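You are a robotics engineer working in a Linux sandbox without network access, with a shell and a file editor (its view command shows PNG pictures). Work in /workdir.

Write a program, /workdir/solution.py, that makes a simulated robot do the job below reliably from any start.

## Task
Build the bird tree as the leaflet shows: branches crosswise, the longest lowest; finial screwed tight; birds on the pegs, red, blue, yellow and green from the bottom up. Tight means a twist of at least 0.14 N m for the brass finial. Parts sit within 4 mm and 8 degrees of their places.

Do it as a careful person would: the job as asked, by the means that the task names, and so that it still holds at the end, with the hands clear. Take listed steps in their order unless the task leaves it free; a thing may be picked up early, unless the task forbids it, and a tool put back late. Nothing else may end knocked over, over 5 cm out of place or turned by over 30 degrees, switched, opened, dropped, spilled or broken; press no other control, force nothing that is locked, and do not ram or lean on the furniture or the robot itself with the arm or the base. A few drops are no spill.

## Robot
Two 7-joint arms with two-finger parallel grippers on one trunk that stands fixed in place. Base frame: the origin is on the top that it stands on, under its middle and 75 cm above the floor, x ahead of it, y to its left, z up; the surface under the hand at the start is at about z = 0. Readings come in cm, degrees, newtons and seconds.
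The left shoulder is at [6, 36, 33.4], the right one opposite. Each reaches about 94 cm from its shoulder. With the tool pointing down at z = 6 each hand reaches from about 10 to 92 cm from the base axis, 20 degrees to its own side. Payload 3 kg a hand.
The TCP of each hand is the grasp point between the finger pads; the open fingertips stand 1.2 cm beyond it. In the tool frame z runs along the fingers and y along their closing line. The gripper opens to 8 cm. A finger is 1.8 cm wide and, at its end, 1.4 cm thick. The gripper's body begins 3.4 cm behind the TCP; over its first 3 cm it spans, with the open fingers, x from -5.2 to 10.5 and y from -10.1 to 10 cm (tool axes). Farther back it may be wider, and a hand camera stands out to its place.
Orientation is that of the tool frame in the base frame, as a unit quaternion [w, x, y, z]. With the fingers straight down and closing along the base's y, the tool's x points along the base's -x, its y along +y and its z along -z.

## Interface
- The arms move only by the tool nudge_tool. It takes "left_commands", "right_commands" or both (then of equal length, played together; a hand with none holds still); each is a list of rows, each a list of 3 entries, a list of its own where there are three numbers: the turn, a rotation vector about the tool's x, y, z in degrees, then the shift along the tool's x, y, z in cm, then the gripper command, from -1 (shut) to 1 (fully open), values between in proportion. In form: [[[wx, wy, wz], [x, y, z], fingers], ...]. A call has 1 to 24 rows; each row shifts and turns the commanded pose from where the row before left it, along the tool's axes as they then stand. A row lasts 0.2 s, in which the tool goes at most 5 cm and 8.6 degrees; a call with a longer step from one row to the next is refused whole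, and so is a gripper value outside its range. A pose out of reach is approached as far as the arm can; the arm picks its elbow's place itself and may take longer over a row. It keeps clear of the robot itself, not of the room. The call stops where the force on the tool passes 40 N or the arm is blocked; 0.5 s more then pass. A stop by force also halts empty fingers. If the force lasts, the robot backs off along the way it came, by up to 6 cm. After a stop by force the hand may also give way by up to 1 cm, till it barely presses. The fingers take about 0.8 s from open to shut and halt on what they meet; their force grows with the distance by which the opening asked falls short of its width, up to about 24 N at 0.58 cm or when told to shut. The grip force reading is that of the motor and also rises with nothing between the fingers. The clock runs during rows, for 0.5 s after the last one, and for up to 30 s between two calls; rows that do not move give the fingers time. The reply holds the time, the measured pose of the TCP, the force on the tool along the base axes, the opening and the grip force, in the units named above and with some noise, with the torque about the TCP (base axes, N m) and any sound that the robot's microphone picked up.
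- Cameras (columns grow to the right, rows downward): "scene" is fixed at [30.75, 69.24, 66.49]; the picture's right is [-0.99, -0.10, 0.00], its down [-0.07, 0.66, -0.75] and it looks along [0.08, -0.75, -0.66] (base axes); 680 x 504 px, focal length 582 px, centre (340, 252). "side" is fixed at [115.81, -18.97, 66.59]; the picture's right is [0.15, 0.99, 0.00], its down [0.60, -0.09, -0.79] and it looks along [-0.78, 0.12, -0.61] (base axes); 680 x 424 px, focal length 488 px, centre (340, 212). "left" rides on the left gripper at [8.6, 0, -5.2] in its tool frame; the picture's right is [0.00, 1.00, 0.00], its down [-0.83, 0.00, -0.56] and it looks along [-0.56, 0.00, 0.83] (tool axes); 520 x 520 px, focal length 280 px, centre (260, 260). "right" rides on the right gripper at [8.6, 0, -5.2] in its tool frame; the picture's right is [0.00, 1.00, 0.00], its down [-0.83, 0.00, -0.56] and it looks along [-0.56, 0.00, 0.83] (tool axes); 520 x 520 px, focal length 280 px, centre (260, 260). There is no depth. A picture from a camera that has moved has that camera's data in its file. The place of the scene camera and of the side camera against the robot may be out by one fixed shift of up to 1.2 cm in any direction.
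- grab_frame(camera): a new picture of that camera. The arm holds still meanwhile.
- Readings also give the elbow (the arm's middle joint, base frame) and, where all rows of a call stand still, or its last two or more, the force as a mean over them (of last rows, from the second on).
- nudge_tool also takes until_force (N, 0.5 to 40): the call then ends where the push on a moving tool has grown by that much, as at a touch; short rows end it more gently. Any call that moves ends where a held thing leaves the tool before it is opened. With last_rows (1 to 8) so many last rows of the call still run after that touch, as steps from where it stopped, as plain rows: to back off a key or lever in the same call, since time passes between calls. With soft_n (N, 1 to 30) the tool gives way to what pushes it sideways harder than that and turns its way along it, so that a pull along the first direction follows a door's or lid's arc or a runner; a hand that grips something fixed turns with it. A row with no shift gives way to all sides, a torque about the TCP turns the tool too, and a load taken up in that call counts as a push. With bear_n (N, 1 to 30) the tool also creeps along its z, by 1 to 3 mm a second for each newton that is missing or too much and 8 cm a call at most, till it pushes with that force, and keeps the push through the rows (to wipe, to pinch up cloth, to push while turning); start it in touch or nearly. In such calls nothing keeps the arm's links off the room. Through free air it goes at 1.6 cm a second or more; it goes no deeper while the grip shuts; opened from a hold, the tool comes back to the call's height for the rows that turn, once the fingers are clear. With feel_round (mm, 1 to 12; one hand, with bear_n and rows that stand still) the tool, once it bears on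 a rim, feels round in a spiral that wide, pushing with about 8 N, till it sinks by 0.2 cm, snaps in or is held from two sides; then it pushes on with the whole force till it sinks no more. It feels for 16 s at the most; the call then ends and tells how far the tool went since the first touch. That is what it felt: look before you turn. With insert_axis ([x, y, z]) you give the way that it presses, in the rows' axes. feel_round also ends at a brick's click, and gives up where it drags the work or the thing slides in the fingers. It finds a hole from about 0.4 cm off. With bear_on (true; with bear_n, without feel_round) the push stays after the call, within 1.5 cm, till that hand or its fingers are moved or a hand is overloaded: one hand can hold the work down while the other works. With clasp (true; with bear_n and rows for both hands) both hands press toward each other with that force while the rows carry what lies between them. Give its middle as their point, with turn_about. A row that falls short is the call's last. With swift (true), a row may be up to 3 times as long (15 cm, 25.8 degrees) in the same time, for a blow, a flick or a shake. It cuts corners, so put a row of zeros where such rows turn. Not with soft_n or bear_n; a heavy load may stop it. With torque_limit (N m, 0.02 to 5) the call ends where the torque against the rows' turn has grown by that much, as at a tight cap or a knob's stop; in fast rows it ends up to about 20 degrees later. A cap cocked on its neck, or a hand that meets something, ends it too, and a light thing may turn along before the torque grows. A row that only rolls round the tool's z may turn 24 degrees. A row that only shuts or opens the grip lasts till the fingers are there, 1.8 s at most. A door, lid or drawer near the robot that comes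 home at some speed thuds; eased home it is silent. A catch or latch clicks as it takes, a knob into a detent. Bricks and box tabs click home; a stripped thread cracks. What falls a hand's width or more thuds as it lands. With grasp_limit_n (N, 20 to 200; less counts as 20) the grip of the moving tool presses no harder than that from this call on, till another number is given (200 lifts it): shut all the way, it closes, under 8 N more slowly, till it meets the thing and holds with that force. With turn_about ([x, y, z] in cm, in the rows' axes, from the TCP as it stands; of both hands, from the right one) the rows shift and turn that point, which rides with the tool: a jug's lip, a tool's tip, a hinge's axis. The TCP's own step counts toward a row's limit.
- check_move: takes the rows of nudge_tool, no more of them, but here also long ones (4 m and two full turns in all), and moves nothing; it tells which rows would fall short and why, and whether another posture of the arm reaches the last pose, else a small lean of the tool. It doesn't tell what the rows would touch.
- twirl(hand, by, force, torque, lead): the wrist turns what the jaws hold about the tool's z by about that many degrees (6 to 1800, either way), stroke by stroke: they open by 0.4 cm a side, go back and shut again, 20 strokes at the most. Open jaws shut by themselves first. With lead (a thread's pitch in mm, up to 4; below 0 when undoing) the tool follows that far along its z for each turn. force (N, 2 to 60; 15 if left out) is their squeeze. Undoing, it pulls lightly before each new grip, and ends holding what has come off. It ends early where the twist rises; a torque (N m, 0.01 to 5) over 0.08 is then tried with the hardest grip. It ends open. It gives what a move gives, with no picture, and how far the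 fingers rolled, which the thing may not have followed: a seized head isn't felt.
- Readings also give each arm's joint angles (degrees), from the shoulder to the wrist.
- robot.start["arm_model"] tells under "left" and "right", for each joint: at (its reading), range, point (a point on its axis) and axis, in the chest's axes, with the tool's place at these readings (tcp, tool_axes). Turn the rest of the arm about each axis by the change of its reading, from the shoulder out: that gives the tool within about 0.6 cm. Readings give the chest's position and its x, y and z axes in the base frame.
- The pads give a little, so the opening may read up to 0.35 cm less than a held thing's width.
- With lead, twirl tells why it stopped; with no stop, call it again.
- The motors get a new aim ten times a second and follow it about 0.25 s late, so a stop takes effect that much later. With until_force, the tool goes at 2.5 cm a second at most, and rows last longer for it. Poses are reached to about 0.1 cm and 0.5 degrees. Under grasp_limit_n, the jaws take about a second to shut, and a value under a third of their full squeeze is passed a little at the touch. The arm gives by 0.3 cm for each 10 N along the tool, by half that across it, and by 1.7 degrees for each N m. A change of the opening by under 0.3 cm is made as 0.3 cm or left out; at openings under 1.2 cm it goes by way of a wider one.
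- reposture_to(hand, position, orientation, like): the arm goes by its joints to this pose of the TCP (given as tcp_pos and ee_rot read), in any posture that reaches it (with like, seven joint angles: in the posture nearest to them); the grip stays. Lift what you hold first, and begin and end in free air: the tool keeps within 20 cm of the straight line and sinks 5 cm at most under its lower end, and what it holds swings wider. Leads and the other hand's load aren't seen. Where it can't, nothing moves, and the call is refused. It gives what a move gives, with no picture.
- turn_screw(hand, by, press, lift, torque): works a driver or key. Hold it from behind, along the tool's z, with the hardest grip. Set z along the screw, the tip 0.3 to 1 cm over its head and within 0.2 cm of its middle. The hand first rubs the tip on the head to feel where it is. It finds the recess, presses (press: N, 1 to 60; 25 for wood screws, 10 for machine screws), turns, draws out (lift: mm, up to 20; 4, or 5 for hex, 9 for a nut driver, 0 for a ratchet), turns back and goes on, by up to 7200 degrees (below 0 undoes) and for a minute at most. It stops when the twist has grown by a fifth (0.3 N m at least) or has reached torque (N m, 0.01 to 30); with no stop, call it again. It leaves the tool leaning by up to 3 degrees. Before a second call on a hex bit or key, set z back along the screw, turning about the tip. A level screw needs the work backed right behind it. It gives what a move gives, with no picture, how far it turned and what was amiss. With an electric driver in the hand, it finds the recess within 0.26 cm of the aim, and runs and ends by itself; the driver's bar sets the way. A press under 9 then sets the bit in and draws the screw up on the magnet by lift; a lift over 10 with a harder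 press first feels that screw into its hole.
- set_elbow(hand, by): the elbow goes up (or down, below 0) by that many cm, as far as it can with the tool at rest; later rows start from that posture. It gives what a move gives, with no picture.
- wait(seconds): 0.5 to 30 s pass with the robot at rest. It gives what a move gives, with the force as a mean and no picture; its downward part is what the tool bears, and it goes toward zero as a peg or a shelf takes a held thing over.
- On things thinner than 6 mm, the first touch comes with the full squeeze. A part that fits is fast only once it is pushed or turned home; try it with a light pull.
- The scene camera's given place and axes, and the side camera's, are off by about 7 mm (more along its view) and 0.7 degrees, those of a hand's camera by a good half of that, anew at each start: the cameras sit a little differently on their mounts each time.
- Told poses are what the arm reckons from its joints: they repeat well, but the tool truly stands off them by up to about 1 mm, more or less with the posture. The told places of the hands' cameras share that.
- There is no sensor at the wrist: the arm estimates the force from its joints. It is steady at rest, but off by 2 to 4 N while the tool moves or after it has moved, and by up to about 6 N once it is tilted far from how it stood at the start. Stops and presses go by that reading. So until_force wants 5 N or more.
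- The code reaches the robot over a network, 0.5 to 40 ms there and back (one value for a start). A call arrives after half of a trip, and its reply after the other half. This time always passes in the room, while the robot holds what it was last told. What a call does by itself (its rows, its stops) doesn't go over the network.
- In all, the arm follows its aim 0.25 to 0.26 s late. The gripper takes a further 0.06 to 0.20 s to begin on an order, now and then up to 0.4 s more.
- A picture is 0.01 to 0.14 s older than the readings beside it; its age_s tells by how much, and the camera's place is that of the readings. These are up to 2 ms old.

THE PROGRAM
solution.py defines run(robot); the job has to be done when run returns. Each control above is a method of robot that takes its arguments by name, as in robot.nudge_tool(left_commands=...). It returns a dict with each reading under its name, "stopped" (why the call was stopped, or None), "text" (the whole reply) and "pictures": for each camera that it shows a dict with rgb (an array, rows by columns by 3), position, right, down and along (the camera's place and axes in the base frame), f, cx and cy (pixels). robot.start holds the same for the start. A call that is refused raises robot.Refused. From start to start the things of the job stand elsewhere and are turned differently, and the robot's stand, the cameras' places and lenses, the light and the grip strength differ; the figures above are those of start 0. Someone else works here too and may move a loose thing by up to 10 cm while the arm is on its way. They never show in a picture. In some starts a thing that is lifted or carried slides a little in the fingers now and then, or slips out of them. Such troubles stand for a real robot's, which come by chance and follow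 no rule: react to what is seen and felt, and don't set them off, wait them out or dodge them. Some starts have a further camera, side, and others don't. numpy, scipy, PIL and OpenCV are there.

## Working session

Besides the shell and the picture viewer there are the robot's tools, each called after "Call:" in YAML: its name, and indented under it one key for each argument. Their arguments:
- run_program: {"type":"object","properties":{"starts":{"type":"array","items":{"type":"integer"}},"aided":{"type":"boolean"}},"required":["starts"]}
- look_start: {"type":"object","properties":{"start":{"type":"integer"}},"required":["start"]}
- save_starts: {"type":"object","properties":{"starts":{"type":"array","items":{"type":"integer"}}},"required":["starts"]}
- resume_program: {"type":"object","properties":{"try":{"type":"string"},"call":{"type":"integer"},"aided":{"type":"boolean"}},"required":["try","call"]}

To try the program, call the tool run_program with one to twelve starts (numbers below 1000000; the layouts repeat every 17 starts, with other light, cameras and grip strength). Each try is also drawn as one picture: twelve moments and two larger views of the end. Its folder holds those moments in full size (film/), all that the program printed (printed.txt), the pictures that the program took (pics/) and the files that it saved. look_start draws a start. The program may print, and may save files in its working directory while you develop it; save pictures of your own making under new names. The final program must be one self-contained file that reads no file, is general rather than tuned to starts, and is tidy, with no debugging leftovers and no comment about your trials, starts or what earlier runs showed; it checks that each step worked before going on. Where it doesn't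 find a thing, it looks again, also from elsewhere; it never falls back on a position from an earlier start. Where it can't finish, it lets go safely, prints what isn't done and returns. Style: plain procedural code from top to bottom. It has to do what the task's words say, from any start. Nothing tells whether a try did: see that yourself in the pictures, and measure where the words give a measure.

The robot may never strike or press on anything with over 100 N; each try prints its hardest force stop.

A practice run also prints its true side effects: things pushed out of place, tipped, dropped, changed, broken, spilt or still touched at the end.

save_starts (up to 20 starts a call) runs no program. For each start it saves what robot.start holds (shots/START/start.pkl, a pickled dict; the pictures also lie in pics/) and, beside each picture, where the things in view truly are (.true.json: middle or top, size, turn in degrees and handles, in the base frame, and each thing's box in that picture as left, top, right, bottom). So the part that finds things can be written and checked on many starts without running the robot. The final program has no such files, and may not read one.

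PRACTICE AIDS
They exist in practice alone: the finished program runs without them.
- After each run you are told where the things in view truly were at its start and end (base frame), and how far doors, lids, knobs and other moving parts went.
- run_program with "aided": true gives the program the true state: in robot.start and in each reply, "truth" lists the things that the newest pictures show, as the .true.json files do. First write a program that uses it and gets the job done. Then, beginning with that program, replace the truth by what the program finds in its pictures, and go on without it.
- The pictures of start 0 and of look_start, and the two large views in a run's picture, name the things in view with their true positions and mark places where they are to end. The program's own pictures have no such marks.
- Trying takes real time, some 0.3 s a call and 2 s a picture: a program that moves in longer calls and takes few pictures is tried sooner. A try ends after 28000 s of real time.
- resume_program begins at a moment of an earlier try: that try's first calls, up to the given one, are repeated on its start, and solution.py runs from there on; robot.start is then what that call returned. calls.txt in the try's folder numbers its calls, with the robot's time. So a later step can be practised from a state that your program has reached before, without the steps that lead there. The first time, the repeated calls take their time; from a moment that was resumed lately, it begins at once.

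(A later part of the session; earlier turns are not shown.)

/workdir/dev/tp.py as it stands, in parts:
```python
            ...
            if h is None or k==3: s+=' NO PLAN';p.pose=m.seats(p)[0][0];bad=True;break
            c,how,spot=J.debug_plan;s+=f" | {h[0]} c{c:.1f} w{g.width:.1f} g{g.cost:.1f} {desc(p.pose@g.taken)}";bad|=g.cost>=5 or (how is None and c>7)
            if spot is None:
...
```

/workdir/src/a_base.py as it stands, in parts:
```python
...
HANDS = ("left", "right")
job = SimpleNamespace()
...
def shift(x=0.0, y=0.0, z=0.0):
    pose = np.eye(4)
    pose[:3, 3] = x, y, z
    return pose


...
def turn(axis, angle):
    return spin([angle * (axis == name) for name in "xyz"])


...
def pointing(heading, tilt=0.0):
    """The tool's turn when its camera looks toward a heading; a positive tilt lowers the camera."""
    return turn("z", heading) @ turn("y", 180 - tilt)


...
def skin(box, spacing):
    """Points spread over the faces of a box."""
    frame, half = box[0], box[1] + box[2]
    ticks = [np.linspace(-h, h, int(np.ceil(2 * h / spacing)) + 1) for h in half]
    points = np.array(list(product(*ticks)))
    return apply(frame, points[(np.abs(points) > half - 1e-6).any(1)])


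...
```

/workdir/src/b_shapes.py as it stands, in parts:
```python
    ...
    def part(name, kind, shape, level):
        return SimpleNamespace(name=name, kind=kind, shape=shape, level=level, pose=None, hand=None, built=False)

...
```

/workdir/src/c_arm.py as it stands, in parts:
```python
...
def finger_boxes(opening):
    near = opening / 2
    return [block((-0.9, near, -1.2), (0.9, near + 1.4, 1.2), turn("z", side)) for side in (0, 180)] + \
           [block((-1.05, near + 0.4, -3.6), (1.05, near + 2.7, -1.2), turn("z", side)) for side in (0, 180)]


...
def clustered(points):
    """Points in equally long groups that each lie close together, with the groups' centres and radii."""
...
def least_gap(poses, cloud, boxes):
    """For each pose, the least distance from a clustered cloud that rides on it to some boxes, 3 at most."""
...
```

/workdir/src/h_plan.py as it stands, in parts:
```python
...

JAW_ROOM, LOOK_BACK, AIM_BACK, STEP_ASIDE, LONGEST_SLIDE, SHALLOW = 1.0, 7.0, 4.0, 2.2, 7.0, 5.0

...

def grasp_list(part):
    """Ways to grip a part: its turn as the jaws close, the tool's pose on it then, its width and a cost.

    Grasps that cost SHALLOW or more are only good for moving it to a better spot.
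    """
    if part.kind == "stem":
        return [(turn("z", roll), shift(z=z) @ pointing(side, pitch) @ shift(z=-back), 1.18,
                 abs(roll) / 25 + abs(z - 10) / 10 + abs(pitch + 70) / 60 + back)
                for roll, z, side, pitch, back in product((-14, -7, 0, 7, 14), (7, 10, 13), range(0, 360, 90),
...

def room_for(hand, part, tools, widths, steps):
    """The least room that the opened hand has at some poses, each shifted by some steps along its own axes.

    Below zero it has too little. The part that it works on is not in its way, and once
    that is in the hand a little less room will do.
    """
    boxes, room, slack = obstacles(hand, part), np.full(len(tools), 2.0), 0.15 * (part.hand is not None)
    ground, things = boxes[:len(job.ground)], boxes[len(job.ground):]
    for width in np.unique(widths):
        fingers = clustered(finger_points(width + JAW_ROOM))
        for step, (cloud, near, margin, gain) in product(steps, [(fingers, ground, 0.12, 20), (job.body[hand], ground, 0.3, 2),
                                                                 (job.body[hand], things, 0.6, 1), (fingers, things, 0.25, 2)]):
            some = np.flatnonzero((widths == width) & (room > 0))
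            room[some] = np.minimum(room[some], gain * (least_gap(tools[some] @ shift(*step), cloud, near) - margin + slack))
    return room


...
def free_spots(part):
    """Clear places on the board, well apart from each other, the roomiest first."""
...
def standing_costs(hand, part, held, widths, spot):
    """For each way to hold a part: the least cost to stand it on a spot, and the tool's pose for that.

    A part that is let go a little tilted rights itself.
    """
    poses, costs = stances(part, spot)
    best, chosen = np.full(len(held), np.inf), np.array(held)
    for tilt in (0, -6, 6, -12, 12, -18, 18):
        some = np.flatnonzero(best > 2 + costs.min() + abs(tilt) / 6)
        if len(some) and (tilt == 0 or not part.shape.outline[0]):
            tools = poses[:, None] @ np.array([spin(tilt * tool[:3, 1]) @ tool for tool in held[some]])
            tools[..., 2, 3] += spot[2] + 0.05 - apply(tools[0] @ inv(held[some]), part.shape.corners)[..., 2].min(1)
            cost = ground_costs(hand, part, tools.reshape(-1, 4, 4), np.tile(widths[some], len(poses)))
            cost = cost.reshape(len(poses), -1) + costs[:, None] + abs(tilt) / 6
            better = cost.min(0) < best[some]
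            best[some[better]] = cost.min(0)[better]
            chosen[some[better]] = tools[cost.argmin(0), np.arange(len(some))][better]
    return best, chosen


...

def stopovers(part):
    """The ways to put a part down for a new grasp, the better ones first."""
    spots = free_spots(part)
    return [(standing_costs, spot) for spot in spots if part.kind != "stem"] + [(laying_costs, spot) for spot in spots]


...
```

```bash
cd /workdir; python - <<'EOF'
def sub(f,a,b,n=1):
    s=open(f).read();assert a in s,(f,a);open(f,'w').write(s.replace(a,b) if n==0 else s.replace(a,b,n))
f='src/h_plan.py'
s=open(f).read()
a=s.index('def grasp_list(');b=s.index('def room_for(')
s=s[:a]+'''def stem_grasps():
    """Each grasp is: how the part turns as the jaws close, the tool's pose on it then, its width there and a cost."""
    for roll, z, side, pitch, back in product((-14, -7, 0, 7, 14), (7, 10, 13), range(0, 360, 90), range(-120, -50, 10), (0.2, 0.5, 0.8)):
        yield (turn("z", roll), shift(z=z) @ pointing(side, pitch) @ shift(z=-back), 1.18,
               abs(roll) / 25 + abs(z - 10) / 10 + abs(pitch + 70) / 60 + back)


def branch_grasps(shape):
    """By the hub, across an arm, over an arm's faces when it lies on its side, or by a peg."""
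    spots = [x for x in (0, -2.7, 2.7, -4.5, 4.5, -6.5, 6.5) if abs(x) < shape.outline[0]]
    holds = [(shift(x, 0, z), 1.8 if x else 2.8, abs(x) / 4 + z - 1.4) for x in spots for z in (1.4, 1.7)]
    holds += [(shift(x, 0, 0.5) @ turn("x", side) @ shift(z=z), 1.0, abs(x) / 4 + z + 1)
              for x in spots if 0 < abs(x) < shape.outline[0] - 1.5 for side in (-90, 90) for z in (0, 0.6, 1.2)]
    for roll, (hold, width, cost), side, pitch in product((0, -9, 9, -18, 18), holds, (0, 180), range(-50, 40, 10)):
        yield shift(z=0.5) @ turn("x", roll) @ shift(z=-0.5), hold @ pointing(side, pitch), width, cost + abs(roll) / 22
    for peg, side in product(shape.pegs, range(45, 405, 45)):
        yield np.eye(4), peg @ shift(z=1.55) @ pointing(side), 0.36, SHALLOW + 2 * abs(np.cos(np.radians(side)))


def round_grasps(width, holds, step):
    """Across the axis, at some heights on it and with the tool drawn back by some way."""
    for (z, back), side, pitch in product(holds, np.arange(0, 360, step), np.arange(-180, 180, 7.5)):
        yield (np.eye(4), shift(z=z) @ pointing(side, pitch) @ shift(z=-back), width,
               back / 2 + abs(z - holds[0][0]) / 3 + SHALLOW * (back > 1))


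def end_grasps(length):
    """From end to end, for a part that lies against something."""
    for side, flip, pitch, back in product(range(0, 360, 15), (0, 180), (-30, 0, 20), (0.1, 0.6)):
        yield np.eye(4), shift(z=length / 2) @ turn("z", side) @ turn("x", 90) @ pointing(flip, pitch) @ shift(z=-back), length, SHALLOW + 0.5


def bird_grasps(shape):
    """By the body where the fingers miss the tail, from tail to breast, or by the head."""
    body = list(round_grasps(2.75, [(1.1, 0.35), (1.1, 0.7), (1.4, 0.45), (0.65, 0.1), (1.1, 1.15), (0.65, 1.15)], 7.5))
    gap = least_gap(inv(np.array([grasp[1] for grasp in body])), clustered(skin(shape.boxes[2], 0.2)), finger_boxes(2.75))
    yield from (grasp for grasp, room in zip(body, gap) if room > 0.08)
    for off, flip, pitch, back in product(np.arange(-22.5, 23, 7.5), (90, 270), np.arange(-60, 61, 7.5), (0, 0.4)):
        yield (np.eye(4), shift(-0.4, 0, 1.85) @ turn("z", off) @ turn("y", -7) @ pointing(flip, pitch) @ shift(z=-back), 3.5,
               1 + abs(off) / 12 + back)
    for side, flip, pitch in product(range(-45, 46, 15), (0, 180), range(-30, 31, 15)):
        yield np.eye(4), shift(0.3, 0, 2.84) @ pointing(side + flip, pitch) @ shift(z=-0.75), 1.74, SHALLOW + 1 + abs(pitch) / 60
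    yield from end_grasps(3.7)


def grasps_of(part):
    """A table of the grasps in which the hand is clear of the part itself.

    Those that cost SHALLOW or more are only good for moving it to a better spot.
    """
    shape = part.shape
    if not hasattr(shape, "grasps"):
        if part.kind == "spacer":
            found = [*round_grasps(3.0, [(1.6, 0.1), (2.2, 0.1), (1.0, 0.1), (1.6, 0.6), (2.2, 0.6), (1.6, 1.1)], 30), *end_grasps(3.2)]
        elif part.kind == "finial":
            found = round_grasps(2.42, [(0.8, 0.3), (0.8, 0.65), (1.35, 0.4), (0.8, 1.05), (0.8, 1.35), (1.5, 1.05)], 15)
        else:
            found = stem_grasps() if part.kind == "stem" else branch_grasps(shape) if part.kind == "branch" else bird_grasps(shape)
        roll, tool, width, cost = map(np.array, zip(*found))
        clear = np.min([least_gap(tool, job.body[hand], shape.boxes) for hand in HANDS], 0) > 0.35
        shape.grasps = np.rec.fromarrays([roll @ tool, tool, width, cost], dtype=[
            ("taken", float, (4, 4)), ("held", float, (4, 4)), ("width", float), ("cost", float)])[clear]
    return shape.grasps


'''+s[b:]
s=s.replace('SHALLOW = 1.0, 7.0','SHALLOW = 0.6, 7.0')
s=s.replace('''    best, chosen = np.full(len(held), np.inf), np.array(held)
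    for tilt in''','''    best, chosen = np.full(len(held), np.inf), np.array(held)
    for tilt in''')
s=s.replace('''def stopovers(part):
    """The ways to put a part down for a new grasp, the better ones first."""
    spots = free_spots(part)
    return [(standing_costs, spot) for spot in spots if part.kind != "stem"] + [(laying_costs, spot) for spot in spots]
''','''def stopovers(part):
    """The ways to put a part down for a new grasp, the better ones first."""
    spots = free_spots(part)
    return [(standing_costs, spot) for spot in spots if part.kind != "stem"] + [(laying_costs, spot) for spot in spots]
''')
open(f,'w').write(s)
EOF
cd dev; sed -i 's/bad|=g.cost>=5 or/bad|=g.cost>=5 or (how is not None and m.lean_of(p.pose)>5) or/' tp.py; export OMP_NUM_THREADS=1 OPENBLAS_NUM_THREADS=1; (python tp.py -q 0 1 2 3 4 5 6 7 8 > /tmp/a.txt 2>&1 &  python tp.py -q 9 10 11 12 13 14 15 16 > /tmp/b.txt 2>&1; wait); cat /tmp/a.txt /tmp/b.txt | cut -c1-230
```

```text
0 second green l94 [ 0. 13.] | r c8.9 w2.8 g0.3 (h-54 t-49 r-1 z3.1) -> DOWN (h-38 t33 r0 z3.1) lean12 | r c2.5 w2.8 g0.3 (h142 t-15 r0 z3.0) -> (h-172 t-15 r0 z22.6) drop 0.0 mc1.1 [4s]
0 set-downs 2 time 29
1 set-downs 2 time 29
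2 second red b l92 [-17.  21.] | l c8.5 w3.7 g5.5 (h80 t19 r2 z1.8) -> DOWN (h110 t19 r2 z3.4) lean92 | l c7.5 w3.7 g5.5 (h110 t-1 r2 z3.3) -> DOWN (h110 t-1 r2 z3.5) lean92 | l c7.5 w3.7 g5.5 (h110 t-1 r2 z3.3) -> DOWN (h110 t-1 
2 second blue  l93 [16. 32.] | l c14.9 w2.8 g5.6 (h-7 t18 r-8 z2.4) -> DOWN (h-143 t-63 r-0 z3.1) lean12 | r c3.0 w2.8 g0.3 (h-59 t-15 r0 z3.0) -> (h-150 t-15 r0 z14.2) drop 0.0 mc1.4 [3s]
2 set-downs 5 time 32
3 second blue  l28 [-9. 42.] | l c7.0 w3.5 g1.4 (h142 t2 r-12 z3.3) -> DOWN (h30 t30 r-7 z3.4) lean0 | r c2.9 w2.8 g0.3 (h-37 t-30 r0 z3.0) -> (h-158 t-30 r0 z14.2) drop 0.0 mc1.2 [4s]
3 first green  l92 [-16.  23.] | l c7.8 w2.8 g5.6 (h25 t5 r-15 z2.4) -> DOWN (h85 t5 r-15 z4.0) lean92 | l c7.4 w2.8 g5.6 (h85 t-2 r-15 z3.9) -> DOWN (h85 t-2 r-15 z4.0) lean92 | l c7.4 w2.8 g5.6 (h85 t-2 r-15 z3.9) -> DOWN (h85 t
3 set-downs 4 time 32
4 finial       l94 [14. 16.] | r c10.4 w2.4 g0.4 (h-1 t19 r0 z1.6) -> DOWN (h150 t-63 r0 z3.0) lean12 | r c3.4 w2.4 g0.4 (h15 t0 r0 z3.0) -> (h-105 t0 r0 z22.8) drop 0.0 mc1.2 [3s]
4 set-downs 1 time 26
5 set-downs 1 time 31
6 first green  l93 [16.  6.] | l c8.0 w3.7 g5.5 (h107 t15 r-3 z2.0) -> DOWN (h77 t15 r-3 z3.3) lean93 | r c2.7 w2.8 g0.2 (h-13 t-12 r0 z2.7) -> DOWN (h-103 t-12 r0 z2.9) lean93 | r c2.5 w2.8 g0.2 (h-103 t-12 r0 z2.7) -> DOWN (h-10
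6 set-downs 4 time 33
7 finial       l94 [-16.  17.] | l c16.0 w2.4 g5.7 (h-162 t20 r-15 z2.5) -> DOWN (h-105 t-57 r0 z3.1) lean18 | r c2.7 w2.4 g0.4 (h-76 t0 r0 z3.0) -> (h-105 t0 r0 z22.8) drop 0.0 mc1.2 [3s]
7 second green l93 [-17.  26.] | l c9.8 w2.8 g0.3 (h-153 t18 r-1 z1.7) -> DOWN (h15 t-63 r0 z3.0) lean12 | r c2.6 w2.8 g0.3 (h-120 t-15 r0 z3.0) -> (h-150 t-15 r0 z22.6) drop 0.0 mc1.1 [4s]
7 set-downs 3 time 34
8 second red b l0 [15.  6.] | r c10.8 w2.8 g5.6 (h164 t-22 r0 z2.2) -> DOWN (h-172 t-22 r0 z3.4) lean0 | r c2.9 w2.8 g0.3 (h113 t-30 r0 z2.9) -> (h142 t-30 r0 z9.9) drop 0.0 mc1.3 [4s]
8 set-downs 3 time 38
9 first green  l92 [-17.  27.] | l c7.8 w3.7 g5.5 (h81 t2 r2 z1.6) -> DOWN (h81 t2 r2 z3.4) lean92 | r c8.1 w3.5 g2.6 (h-2 t-32 r2 z3.1) -> (h-105 t60 r-7 z22.8) drop 0.0 mc3.7 [3s]
9 set-downs 2 time 30
10 spacer 4     l89 [16. 22.] | l c7.6 w3.2 g5.5 (h101 t5 r1 z2.1) -> DOWN (h101 t5 r1 z3.4) lean89 | r c3.4 w3.0 g0.1 (h11 t7 r0 z2.8) -> (h180 t-83 r0 z18.2) drop 1.0 mc1.7 [4s]
10 12 cm branch l90 [ 14. -28.] | r c4.8 w1.0 g2.9 (h-90 t1 r0 z2.7) -> DOWN (h-150 t1 r0 z4.0) lean90 | r c4.0 w1.0 g1.7 (h-150 t-9 r0 z2.7) -> DOWN (h-150 t-9 r0 z2.8) lean90 | r c4.0 w1.0 g1.7 (h-150 t-9 r0 z2.7) -> DOWN (h-150
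10 second yello l106 [16. 26.] | l c7.7 w2.8 g5.6 (h-176 t6 r7 z2.8) -> DOWN (h94 t6 r7 z4.2) lean106 | r c7.7 w2.8 g5.7 (h-82 t-14 r7 z4.1) -> DOWN (h-112 t-14 r7 z4.3) lean106 | r c7.7 w2.8 g5.7 (h-112 t-14 r7 z4.1) -> DOWN (h-1
10 set-downs 7 time 34
11 set-downs 1 time 25
12 second yello l107 [16. 15.] | l c7.8 w2.8 g5.6 (h-179 t5 r7 z2.8) -> DOWN (h91 t5 r7 z4.2) lean107 | l c7.6 w2.8 g5.6 (h91 t5 r7 z4.0) -> DOWN (h91 t5 r7 z4.2) lean107 | l c7.6 w2.8 g5.6 (h91 t5 r7 z4.0) -> DOWN (h91 t5 r7 z4.2
12 set-downs 5 time 35
13 second green l93 [-15.  15.] | r c8.4 w2.8 g5.7 (h169 t-27 r-12 z2.5) -> DOWN (h169 t-27 r-12 z3.8) lean93 | r c7.8 w3.7 g5.5 (h80 t-13 r3 z3.2) -> DOWN (h-160 t-13 r3 z3.3) lean93 | r c6.1 w3.5 g2.6 (h-63 t33 r2 z3.0) -> (h75 
13 set-downs 3 time 29
14 first green  l93 [17.  3.] | r c7.9 w3.7 g5.5 (h-87 t-25 r3 z1.9) -> DOWN (h-117 t-25 r3 z3.2) lean93 | r c2.7 w2.8 g0.2 (h-27 t-12 r0 z2.7) -> DOWN (h-117 t-12 r0 z2.9) lean93 | r c2.6 w2.8 g0.2 (h-117 t-12 r0 z2.7) -> DOWN (h
14 second green l93 [-18.  24.] | l c2.5 w2.8 g0.2 (h-170 t-12 r-0 z1.6) -> DOWN (h130 t-12 r-0 z2.9) lean93 | l c2.7 w2.8 g0.2 (h130 t-12 r-0 z2.7) -> DOWN (h130 t-12 r-0 z2.9) lean93 | l c2.7 w2.8 g0.2 (h130 t-12 r-0 z2.7) -> DO
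14 set-downs 6 time 38
15 set-downs 2 time 29
16 second red b l94 [16.  5.] | r c5.6 w3.5 g2.6 (h159 t-34 r-0 z1.9) -> DOWN (h-81 t-34 r-0 z3.1) lean94 | r c13.2 w3.5 g2.6 (h-81 t-49 r-0 z2.9) -> DOWN (h75 t33 r7 z3.6) lean12 | r c3.8 w2.8 g0.3 (h114 t-22 r0 z2.9) -> (h142 t-
16 set-downs 3 time 32
```

```bash
cd /workdir; wc -l src/*.py dev/*.py; cat src/a_base.py src/b_shapes.py
```

```text
   102 src/a_base.py
   142 src/b_shapes.py
   298 src/c_arm.py
   111 src/d_see.py
   191 src/e_fit.py
    95 src/f_survey.py
   204 src/g_find.py
   279 src/h_plan.py
    51 dev/cal0.py
    22 dev/e1.py
    34 dev/e2.py
    38 dev/e3.py
    21 dev/e4.py
    28 dev/e5.py
    32 dev/e6.py
    63 dev/fake.py
    15 dev/m1.py
    11 dev/m2.py
     8 dev/m3.py
     9 dev/m4.py
    15 dev/mont.py
    29 dev/orth2.py
    19 dev/ortho.py
    41 dev/shapefit.py
    18 dev/t.py
    14 dev/t2.py
     7 dev/t3.py
    17 dev/t4.py
    25 dev/tp.py
    24 dev/tq.py
    14 dev/tr.py
     8 dev/x1.py
    64 dev/xlib.py
  2049 total
"""Builds the bird tree: stem, spacers and branches, finial, birds.

Lengths are in cm and angles in degrees. A pose is a 4 x 4 matrix in the base frame.
Each part is found by fitting its shape to the hand cameras' pictures, carried along
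paths checked against a model of the table, and looked at again once it is in place.
"""
from itertools import product
from types import SimpleNamespace

import cv2
import numpy as np
from numpy.linalg import inv, norm
from scipy import ndimage
from scipy.spatial import ConvexHull
from scipy.spatial.transform import Rotation

HANDS = ("left", "right")
job = SimpleNamespace()


class Setback(Exception):
    """A step did not work as planned; the caller looks again and retries."""


# ---------------------------------------------------------------- geometry

def shift(x=0.0, y=0.0, z=0.0):
    pose = np.eye(4)
    pose[:3, 3] = x, y, z
    return pose


def spin(vector):
    """The pose that turns by a rotation vector."""
    pose = np.eye(4)
    pose[:3, :3] = Rotation.from_rotvec(vector, degrees=True).as_matrix()
    return pose


def turn(axis, angle):
    return spin([angle * (axis == name) for name in "xyz"])


def apply(pose, points):
    return points @ np.swapaxes(pose[..., :3, :3], -1, -2) + pose[..., None, :3, 3]


def moved(pose, offset):
    return shift(*offset) @ pose


def rotation_between(a, b):
    """The rotation vector from pose a to pose b, in a's axes."""
    relative = np.swapaxes(a[..., :3, :3], -1, -2) @ b[..., :3, :3]
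    return Rotation.from_matrix(relative).as_rotvec(degrees=True)


def heading_of(vector):
    return np.degrees(np.arctan2(vector[1], vector[0]))


def lean_of(pose):
    return np.degrees(np.arccos(np.clip(pose[..., 2, 2], -1, 1)))


def pointing(heading, tilt=0.0):
    """The tool's turn when its camera looks toward a heading; a positive tilt lowers the camera."""
    return turn("z", heading) @ turn("y", 180 - tilt)


def block(low, high, frame=np.eye(4), rounding=0.0):
    """An obstacle: a box between two corners in a frame, with rounded edges."""
    low, high = np.array(low, float), np.array(high, float)
    return frame @ shift(*(low + high) / 2), (high - low) / 2 - rounding, rounding


def ball(centre, radius):
    return shift(*centre), np.zeros(3), radius


def skin(box, spacing):
    """Points spread over the faces of a box."""
    frame, half = box[0], box[1] + box[2]
    ticks = [np.linspace(-h, h, int(np.ceil(2 * h / spacing)) + 1) for h in half]
    points = np.array(list(product(*ticks)))
    return apply(frame, points[(np.abs(points) > half - 1e-6).any(1)])


def gaps(points, boxes):
    """The distance of each point to the nearest of some boxes, below zero inside one."""
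    points = points.astype(np.float32)
    nearest = np.full(points.shape[:-1], 50, np.float32)
    for frame, half, rounding in boxes:
        frame = inv(frame).astype(np.float32)
        beyond = np.abs(points @ frame[:3, :3].T + frame[:3, 3]) - half.astype(np.float32)
        x, y, z = np.moveaxis(beyond, -1, 0)
        outside = np.sqrt(np.maximum(x, 0) ** 2 + np.maximum(y, 0) ** 2 + np.maximum(z, 0) ** 2)
        inside = np.minimum(np.maximum(np.maximum(x, y), z), 0)
        nearest = np.minimum(nearest, outside + inside - rounding)
    return nearest


# ---------------------------------------------------------------- the shapes of the kit

BOARD_TOP, BOARD_HALF = 1.2, (13.25, 43.75)
BASE_TOP, BASE_HALF, STEM_FOOT = 4.0, 5.5, 1.8
STEM_WOOD, STEM_LENGTH = 19.2, 20.0
SPACER_HEIGHT, BRANCH_THICKNESS, PEG_HEIGHT = 3.2, 1.0, 0.85
BRANCH_LENGTHS = (23.0, 20.0, 15.0, 12.0)
BIRD_COLOURS, ROUND_KINDS = ("red", "blue", "yellow", "green"), ("spacer", "finial")


def lathe(profile, frame=np.eye(4), sides=20):
    """The corners of a turned piece, given as (radius, height) pairs."""
    angles = (np.arange(sides) + 0.5) * 2 * np.pi / sides
    return apply(frame, np.array([(r * np.cos(a), r * np.sin(a), z) for r, z in profile for a in angles]))


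def egg(radii, frame, rings=11):
    angles = np.linspace(0.1, np.pi - 0.1, rings)
    return apply(frame, lathe(zip(np.sin(angles), np.cos(angles)), sides=2 * rings) * radii)


def brick(low, high, frame=np.eye(4)):
    return apply(frame, np.array(list(product(*zip(low, high))), float))


def square(half, z):
    return lathe([(half * np.sqrt(2), z)], sides=4)


def edge_samples(start, end, facing, other_facing, piece):
    length = norm(end - start)
    count = int(np.ceil(length / (0.25 + 0.02 * length)))
    return [(*(start + (end - start) * (k + 0.5) / count), *((end - start) / count), *facing, *other_facing, piece)
            for k in range(count)]


def make_shape(pieces, rims=(), stressed=(), **more):
    """A shape of convex pieces, with points along their edges and along the rims of its holes.

    The edges of the stressed pieces count for more in a fit.
    """
    planes, samples = [], []
    for piece, corners in enumerate(pieces):
        hull = ConvexHull(corners)
        planes.append(np.unique(hull.equations.round(4), axis=0))
        for face, side in product(range(len(hull.simplices)), range(3)):
            other = hull.neighbors[face, side]
            facing, other_facing = hull.equations[[face, other], :3]
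            if other > face and facing @ other_facing < 0.9999:
                samples += edge_samples(*corners[np.delete(hull.simplices[face], side)], facing, other_facing, piece)
    for corners, up in rims:
        for start, end in zip(corners, np.roll(corners, 1, 0)):
            samples += edge_samples(start, end, (0, 0, up), (0, 0, up), -1)
    samples = np.array(samples)
    keep = np.ones(len(samples), bool)
    for (piece, walls), sign in product(enumerate(planes), (0.03, -0.03)):
        beside = samples[:, :3] + sign * (samples[:, 6:9] - samples[:, 9:12])
        keep &= (samples[:, 12] == piece) | (samples[:, 12] < 0) | ((beside @ walls[:, :3].T + walls[:, 3]).max(1) > 0)
    point, run, facing, other_facing, piece = np.split(samples[keep], [3, 6, 9, 12], 1)
    crease = ((facing * other_facing).sum(1) < 0.6) | (piece[:, 0] < 0)
    return SimpleNamespace(pieces=pieces, corners=np.vstack(pieces), planes=planes, point=point, run=run, facing=facing,
                           other_facing=other_facing, piece=piece[:, 0], crease=crease,
                           stress=np.where(np.isin(piece[:, 0], stressed), 5, 1), **more)


def base_shape():
    return make_shape([brick((-BASE_HALF, -BASE_HALF, BASE_TOP - 0.01), (BASE_HALF, BASE_HALF, BASE_TOP))],
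                      [(square(0.63, BASE_TOP), 1)], middle=np.array([0, 0, BASE_TOP]))


def stem_shape():
    """Its frame is at the lower end, z along it."""
    pieces = [brick((-0.58, -0.58, 0.02), (0.58, 0.58, STEM_WOOD - 0.02)), lathe([(0.25, STEM_WOOD), (0.25, STEM_LENGTH)], sides=12)]
    return make_shape(pieces, stressed=[1], middle=np.array([0, 0, 9.6]), outline=(9.0, 0.65), boxes=[block((-0.6, -0.6, 0), (0.6, 0.6, STEM_LENGTH))])


def spacer_shape():
    return make_shape([lathe([(1.5, 0), (1.5, SPACER_HEIGHT)])],
                      [(lathe([(0.93, 0)]), -1), (lathe([(0.93, SPACER_HEIGHT)]), 1)], middle=np.array([0, 0, 1.6]),
                      outline=(0, 1.6),
                      boxes=[block((-1.5, -1.5, -0.1), (1.5, 1.5, 3.3), rounding=0.9)])


def branch_shape(length):
    """Its frame is under the hub, x along it."""
    half, top = length / 2, BRANCH_THICKNESS
    corners = [shift(x * (half - 0.6), y * 0.3) for x, y in product((-1, 1), repeat=2)]
    pegs = [shift(side * (half - 1.1), 0, top) for side in (-1, 1)]
    pieces = [np.vstack([lathe([(0.59, 0.02), (0.59, top - 0.02)], corner, 16) for corner in corners]),
              brick((-1.39, -1.39, 0.02), (1.39, 1.39, top - 0.02))]
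    pieces += [lathe([(0.18, 0), (0.18, PEG_HEIGHT - 0.15), (0.08, PEG_HEIGHT)], peg, 12) for peg in pegs]
    boxes = [block((-half, -0.9, 0), (half, 0.9, top)), block((-1.4, -1.4, 0), (1.4, 1.4, top))]
    boxes += [block((-0.25, -0.25, 0), (0.25, 0.25, PEG_HEIGHT), peg) for peg in pegs]
    return make_shape(pieces, [(square(0.65, top), 1), (square(0.65, 0), -1)], [2, 3], middle=np.array([0, 0, 0.5]),
                      outline=(half - 0.9, 0.95), boxes=boxes, pegs=pegs)


def finial_shape():
    return make_shape([lathe([(1.21, 0), (1.21, 1.58), (0.62, 2.54), (0.02, 3.03)], sides=24)],
                      middle=np.array([0, 0, 1.2]), outline=(0, 1.25),
                      boxes=[block((-1.25, -1.25, -0.2), (1.25, 1.25, 3.0), rounding=0.9)])


def bird_shape():
    """Its frame is under the foot, x where the beak points."""
    tail = (0, -0.52, -0.13), (1.6, 0.52, 0.13), shift(-2.1, 0, 2.21) @ turn("y", 35)
    body = [(1.4 * np.sqrt(1 - ((z - 1.1) / 1.7) ** 2), z) for z in np.arange(0, 2.8, 0.3)]
    pieces = [lathe(body, sides=24), egg((0.87, 0.87, 0.88), shift(0.3, 0, 2.84), 13), brick(*tail),
              lathe([(0.27, -0.6), (0.01, 0)], shift(1.78, 0, 2.85) @ turn("y", 90), 10)]
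    pieces += [egg((0.96, 0.22, 0.61), shift(-0.19, side * 1.26, 1.41) @ turn("y", 22), 9) for side in (-1, 1)]
    boxes = [block((-1.4, -1.4, -0.25), (1.4, 1.4, 2.6), rounding=1.25), ball((0.3, 0, 2.84), 0.87), block(*tail)]
    return make_shape(pieces, middle=np.array([0, 0, 1.5]), outline=(0, 1.45), boxes=boxes)


def kit():
    """All parts in the order in which they go on, each with the level of the tree that it belongs to."""
    def part(name, kind, shape, level):
        return SimpleNamespace(name=name, kind=kind, shape=shape, level=level, pose=None, hand=None, built=False)

    spacer, bird = spacer_shape(), bird_shape()
    parts = [part("stem", "stem", stem_shape(), 0)]
    for level, length in enumerate(BRANCH_LENGTHS):
        parts += [part("spacer %d" % (level + 1), "spacer", spacer, level),
                  part("%d cm branch" % length, "branch", branch_shape(length), level)]
    parts.append(part("finial", "finial", finial_shape(), 4))
    for (level, colour), which in product(enumerate(BIRD_COLOURS), ("first", "second")):
        parts.append(part("%s %s bird" % (which, colour), colour, bird, level))
    return parts


def furniture(site):
    """The board, the base between its cleats, and the two rests for the stem."""
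    (x, y), half = BOARD_HALF, BASE_HALF
    return [block((-x, -y, -1), (x, y, BOARD_TOP), site), block((-half, -half, 0), (half, half, BASE_TOP), site),
            block((-half - 1, -2.8, 0), (half + 1, 2.8, 2.3), site), block((-2.8, -half - 1, 0), (2.8, half + 1, 2.3), site),
            block((-12.6, -33.5, 0), (-9, -32.5, 1.9), site), block((-12.6, -20.9, 0), (-9, -19.9, 1.9), site)]


def part_boxes(part, pose):
    return [(pose @ frame, half, rounding) for frame, half, rounding in part.shape.boxes]
```

```bash
cd /workdir; cat src/c_arm.py
```

```text
# ---------------------------------------------------------------- the robot's body

CAMERA_MOUNT = shift(8.64, 0, -5.2) @ turn("y", -34.2) @ turn("z", 90)
EASY_POSTURE = np.array([0, 10, 0, 110, 0, 65, -45.0])
POSTURE_WEIGHTS = np.array([0.2, 0.2, 1.0, 0.1, 0.4, 0.2, 0.1])
ARM_RADII = np.array([7.5, 8.5, 7, 7, 4.5, 4.5, 6.5, 6, 6, 5.5, 5.5])


def tool_pose(hand):
    w, x, y, z = job.now[hand + "_ee_rot"]
    return shift(*job.now[hand + "_tcp_pos"]) @ spin(Rotation.from_quat([x, y, z, w]).as_rotvec(degrees=True))


def posture(hand):
    return np.array(job.now[hand + "_joint angles"], float)


def finger_boxes(opening):
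    near = opening / 2
    return [block((-0.9, near, -1.2), (0.9, near + 1.4, 1.2), turn("z", side)) for side in (0, 180)] + \
           [block((-1.05, near + 0.4, -3.6), (1.05, near + 2.7, -1.2), turn("z", side)) for side in (0, 180)]


def hand_boxes(hand):
    """The gripper's body with its camera and the wrist's last link, in the tool frame."""
    return [block((-2.0, -10.2, -11.5), (2.0, 10.2, -3.4)),
            block((-5.2, -1.7, -8.2), (-2.0, 1.7, -4.4)),
            block((-1.4, -1.4, -2.8), (1.4, 1.4, 0.1), CAMERA_MOUNT),
            block((0, -0.6, -0.6), (6.5, 0.6, 0.6), shift(2, 0, -9.7) @ turn("y", -26)),
            block((-3.2, -3.5, -10.5), (3.2, 3.5, -8.5)),
            block((-4.4, -4.4, -16), (4.4, 10, -10.4), turn("z", 0 if hand == "left" else 180))]


def finger_points(opening):
    return np.vstack([skin(box, 0.4) for box in finger_boxes(opening)])


def body_points(hand):
    return np.vstack([skin(box, 1.0 if k == 5 else 0.65) for k, box in enumerate(hand_boxes(hand))])


def arm_axes(hand, postures):
    """Points on the joint axes, their directions and the tool's pose, for many postures."""
    model = job.robot.start["arm_model"][hand]
    frame = np.tile(job.chest, (len(postures), 1, 1))
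    points, axes = [], []
    for point, axis, change in zip(np.array(model["point"]), np.array(model["axis"]), (postures - model["at"]).T):
        points.append(frame[:, :3, :3] @ point + frame[:, :3, 3])
        axes.append(frame[:, :3, :3] @ axis)
        step = np.tile(np.eye(4), (len(postures), 1, 1))
        step[:, :3, :3] = Rotation.from_rotvec(np.outer(change, axis), degrees=True).as_matrix()
        step[:, :3, 3] = point - step[:, :3, :3] @ point
        frame = frame @ step
    tool = shift(*model["tcp"])
    tool[:3, :3] = np.transpose(model["tool_axes"])
    return np.stack(points, 1), np.stack(axes, 1), frame @ tool


def arm_balls(hand, postures):
    """Centres of the balls that cover an arm from the upper arm to the wrist, and the tool's pose."""
    points, axes, tool = arm_axes(hand, postures)
    upper, elbow, wrist = points[:, 2], points[:, 3], points[:, 4]
    back = axes[:, 4] * np.sign(((elbow - wrist) * axes[:, 4]).sum(1, keepdims=True))
    strut, behind = wrist + 7.5 * axes[:, 5], tool[:, :3, 3] - 19.5 * tool[:, :3, 2]
    centres = [upper, elbow, wrist + 32 * back, wrist + 23 * back, strut + 16 * back, strut + 8 * back,
               strut, wrist, (wrist + behind) / 2, behind, behind - 5 * tool[:, :3, 2]]
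    return np.stack(centres, 1), tool


def solve_arm(hand, goals, postures, relax=False):
    """Postures that reach the goals, from given ones on, and whether each does so with room to spare."""
    low, high = np.transpose(job.robot.start["arm_model"][hand]["range"])
    postures = np.array(postures, float)
    rounds = 45 if relax else 14
    for count in range(rounds):
        points, axes, tool = arm_axes(hand, postures)
        twist = np.radians(np.einsum("nij,nj->ni", tool[:, :3, :3], rotation_between(tool, goals)))
        error = np.hstack([(goals[:, :3, 3] - tool[:, :3, 3]) / 30, twist])
        jacobian = np.concatenate([np.cross(axes, tool[:, None, :3, 3] - points) / 30, axes], 2)
        undo = jacobian @ inv(np.swapaxes(jacobian, 1, 2) @ jacobian + 0.003 * np.eye(6))
        step = np.degrees(np.einsum("nij,nj->ni", undo, error))
        if relax and count < rounds - 10:
            pull = 0.3 * POSTURE_WEIGHTS * (EASY_POSTURE - postures)
            pull += np.maximum(low + 28 - postures, 0) - np.maximum(postures - high + 28, 0)
            step += pull - np.einsum("nij,nkj,nk->ni", undo, jacobian, pull)
        postures += step * np.minimum(1, 25 / (np.abs(step).max(1, keepdims=True) + 1e-9))
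        if relax:
            postures[:, 6] = (postures[:, 6] - EASY_POSTURE[6] + 180) % 360 - 180 + EASY_POSTURE[6]
        postures[:, :6] = np.clip(postures[:, :6], low[:6], high[:6])
    agile = np.linalg.svd(jacobian, compute_uv=False)[:, -1] > 0.12
    inside = ((postures > low + 5) & (postures < high - 5)).all(1)
    return postures, (norm(error, axis=1) < 0.004) & agile & inside


def best_postures(hand, goals):
    """For each goal an easy, free posture near the present one, and its cost (infinite if there is none)."""
    now = posture(hand)
    seeds = np.array([now, EASY_POSTURE, EASY_POSTURE + (0, 0, 0, 0, 80, 0, 0), EASY_POSTURE - (0, 0, 0, 0, 80, 0, 0)])
    postures, good = solve_arm(hand, np.repeat(goals, len(seeds), 0), np.tile(seeds, (len(goals), 1)), relax=True)
    good &= arm_gap(hand, postures) > 1.5
    cost = np.sqrt(((postures - EASY_POSTURE) ** 2) @ POSTURE_WEIGHTS) / 60 + np.abs(postures - now).max(1) / 200
    cost = np.where(good, cost, np.inf).reshape(len(goals), -1)
    return postures.reshape(len(goals), -1, 7)[np.arange(len(goals)), cost.argmin(1)], cost.min(1)


# ---------------------------------------------------------------- what is in the way

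def obstacles(hand, without=None):
    """All that a hand must keep clear of: first the ground, then the robot, the leaflet and the parts.

    A hand that waits for its turn will find the other arm at rest.
    """
    other = HANDS[hand == "left"]
    centres, tool = arm_balls(other, (posture(other) if hand == job.moving else job.rest[other])[None])
    boxes = job.ground + job.fixed + job.unseen + job.leaflet
    boxes += [ball(centre, radius + 1) for centre, radius in zip(centres[0], ARM_RADII)]
    boxes += [(tool[0] @ frame, half, 1.0) for frame, half, _ in hand_boxes(other) + finger_boxes(8)]
    for part in job.parts:
        if part.pose is not None and part.hand is None and part is not without:
            boxes += part_boxes(part, part.pose)
    return boxes


def clustered(points):
    """Points in equally long groups that each lie close together, with the groups' centres and radii."""
    cell = np.unique(np.floor(points / 3.5), axis=0, return_inverse=True)[1].ravel()
    groups = [points[cell == k] for k in range(cell.max() + 1)]
    groups = np.array([np.resize(group[first:first + 24], (24, 3)) for group in groups for first in range(0, len(group), 24)])
    centres = (groups.min(1) + groups.max(1)) / 2
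    return groups, centres, norm(groups - centres[:, None], axis=2).max(1)


def least_gap(poses, cloud, boxes):
    """For each pose, the least distance from a clustered cloud that rides on it to some boxes, 3 at most."""
    groups, centres, radii = cloud
    least, placed, middle = np.full(len(poses), 3.0), apply(poses, centres), centres.mean(0)
    reach, middles = (norm(centres - middle, axis=1) + radii).max(), apply(poses, middle[None])[:, 0]
    for box in boxes:
        near = np.flatnonzero((gaps(middles, [box]) - reach < least) & (least > -0.3))
        if len(near):
            gap = gaps(placed[near], [box])
            least[near] = np.minimum(least[near], (gap + radii).min(1))
            pose, group = np.nonzero((gap - radii < least[near, None]) & (least[near, None] > -0.3))
            np.minimum.at(least, near[pose], gaps(apply(poses[near[pose]], groups[group]), [box]).min(1))
    return least


def arm_gap(hand, postures):
    return (gaps(arm_balls(hand, postures)[0], obstacles(hand)) - ARM_RADII).min(1)


def carried_cloud(hand):
    """The hand as it is, with what it holds, as points in the tool frame."""
    points = [job.body[hand][0].reshape(-1, 3), finger_points(job.now[hand + "_width"])]
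    for part in job.parts:
        if part.hand == hand:
            points += [skin(box, 0.8) for box in part_boxes(part, part.in_hand)]
    return clustered(np.unique(np.vstack(points), axis=0))


# ---------------------------------------------------------------- moving

def call(control, **arguments):
    reply = getattr(job.robot, control)(**arguments)
    job.now = {**job.now, **reply}
    return reply


def slide(hand, goal, pace=4.0, **options):
    """Moves the tool straight to a pose, by at most pace cm a row; tells why it stopped early, if so."""
    tool = job.aim[hand]
    way, twist = goal[:3, 3] - tool[:3, 3], rotation_between(tool, goal)
    count = int(max(1, np.ceil(norm(way) / pace), np.ceil(norm(twist) / 7)))
    rows = []
    for _ in range(count):
        rows.append([(twist / count).tolist(), (way @ tool[:3, :3] / count).tolist(), job.grip[hand]])
        tool = tool @ spin(twist / count)
    rows.append([[0, 0, 0], [0, 0, 0], job.grip[hand]])
    for first in range(0, count, 24):
        stopped = call("nudge_tool", **{hand + "_commands": rows[first:first + 24]}, **options)["stopped"]
        if stopped:
            job.aim[hand] = tool_pose(hand)
            return stopped
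    job.aim[hand] = goal
    return None


def set_opening(hand, opening):
    job.grip[hand] = float(np.clip(opening / 4 - 1, -1, 1))
    call("nudge_tool", **{hand + "_commands": [[[0, 0, 0], [0, 0, 0], job.grip[hand]]]})
    return job.now[hand + "_width"]


def leg_is_free(hand, start, end, cloud, boxes):
    """Whether the straight way between two postures is free; it may begin and end close to things."""
    tools = arm_axes(hand, np.linspace(start, end, 9))[2]
    length = norm(np.diff(apply(tools, cloud[1]), axis=0), axis=2).max(1).sum()
    count = int(length / 1.5) + 3
    centres, tools = arm_balls(hand, np.linspace(start, end, count))
    line = np.linspace(tools[0, :3, 3], tools[-1, :3, 3], count)
    if norm(tools[:, :3, 3] - line, axis=1).max() > 17 or tools[:, 2, 3].min() < line[:, 2].min() - 3.5:
        return False
    gap = np.minimum(least_gap(tools, cloud, boxes), (gaps(centres, boxes) - ARM_RADII).min(1))
    gone = np.linspace(0, length, count)
    wanted = np.minimum(gap[0] - 0.15 + 0.12 * gone, gap[-1] - 0.15 + 0.12 * gone[::-1])
    return (gap >= np.minimum(wanted, 1.8)).all()


def detours(hand, start):
    """Postures above and behind a given one, through which a way may lead."""
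    tool = arm_axes(hand, start[None])[2][0]
    home = job.chest[:3, 3] + job.robot.start["arm_model"][hand]["point"][0] - tool[:3, 3]
    home *= (1, 1, 0) / norm(home[:2])
    offsets = [(0, 0, rise) - back * tool[:3, 2] + inward * home
               for rise, back, inward in [(5, 0, 0), (0, 7, 0), (11, 0, 0), (8, 8, 0), (18, 0, 0), (18, 0, 10),
                                          (26, 0, 5), (34, 0, 12), (22, 0, -10)]]
    postures, good = solve_arm(hand, np.array([moved(tool, offset) for offset in offsets]), [start] * len(offsets))
    return [start] + list(postures[good])


def find_way(hand, start, end):
    """The shortest free chain of postures between two, or None."""
    cloud, boxes = carried_cloud(hand), obstacles(hand)
    leaving, arriving = detours(hand, start), detours(hand, end)
    stops = np.array(leaving + arriving + [job.rest[hand], (leaving[-1] + arriving[-1]) / 2])
    last, extra = len(leaving), len(stops) - 2
    chains = [(0, a, *middle, last + b, last) for a, b, middle in
              product(range(len(leaving)), range(len(arriving)), [(), (extra,), (extra + 1,)])]
    chains = [list(dict.fromkeys(chain)) for chain in chains]
    chains.sort(key=lambda chain: np.abs(np.diff(stops[chain], axis=0)).max(1).sum() + 10 * len(chain))
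    free = {}
    for chain in chains:
        legs = list(zip(chain, chain[1:]))
        if all(free.get(leg, True) for leg in legs):
            for leg in legs:
                if leg not in free:
                    free[leg] = leg_is_free(hand, *stops[list(leg)], cloud, boxes)
                if not free[leg]:
                    break
            else:
                return stops[chain[1:]]
    return None


def travel(hand, goal, end):
    """Takes the arm through free air to a pose, which it reaches in a given posture."""
    job.moving = hand
    way = find_way(hand, posture(hand), end)
    if way is None:
        raise Setback("no free way for the %s arm" % hand)
    for stop, pose in zip(way, list(arm_axes(hand, way)[2][:-1]) + [goal]):
        x, y, z, w = Rotation.from_matrix(pose[:3, :3]).as_quat()
        try:
            stopped = call("reposture_to", hand=hand, position=pose[:3, 3].tolist(), orientation=[w, x, y, z],
                           like=stop.tolist())["stopped"]
        except job.robot.Refused as refusal:
            raise Setback("a move was refused: %s" % refusal)
        job.aim[hand] = tool_pose(hand) if stopped else pose
        if stopped:
            raise Setback(stopped)


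def go_to(hand, goal, onward):
    """Takes the arm to a pose in a posture from which the tool can slide on to another."""
    park(HANDS[hand == "left"])
    end, cost = best_postures(hand, onward[None])
    end, good = solve_arm(hand, goal[None], end)
    if not (good[0] and np.isfinite(cost[0])):
        raise Setback("out of the %s arm's reach" % hand)
    travel(hand, goal, end[0])


def rest_pose(hand):
    return shift(38, 42 if hand == "left" else -42, 44) @ pointing(0)


def park(hand):
    if np.abs(posture(hand) - job.rest[hand]).max() > 8:
        travel(hand, rest_pose(hand), job.rest[hand])


def wake_up(robot):
    vars(job).clear()
    job.robot, job.now = robot, dict(robot.start)
    job.chest = shift(*robot.start["chest position"])
    job.chest[:3, :3] = np.transpose(robot.start["chest axes"])
    job.aim = {hand: tool_pose(hand) for hand in HANDS}
    job.grip = {hand: job.now[hand + "_width"] / 4 - 1 for hand in HANDS}
    job.lens, job.cast = {hand: np.eye(4) for hand in HANDS}, {}
    job.body = {hand: clustered(body_points(hand)) for hand in HANDS}
    job.rest = {hand: solve_arm(hand, rest_pose(hand)[None], [EASY_POSTURE], relax=True)[0][0] for hand in HANDS}
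    job.ground = [block((-200, -200, -50), (200, 200, 0))]
    job.fixed = [block((-4, -4, -5), (4, 4, 120), rounding=3), block((-8, -8, -5), (8, 8, 12), rounding=5)]
    for side in (-36, 36):
        job.fixed += [block((-10, side - 9, -9), (14, side + 9, 30), rounding=8), ball((6, side, 33), 12)]
    job.parts, job.leaflet, job.unseen, job.moving = [], [], [], None
```

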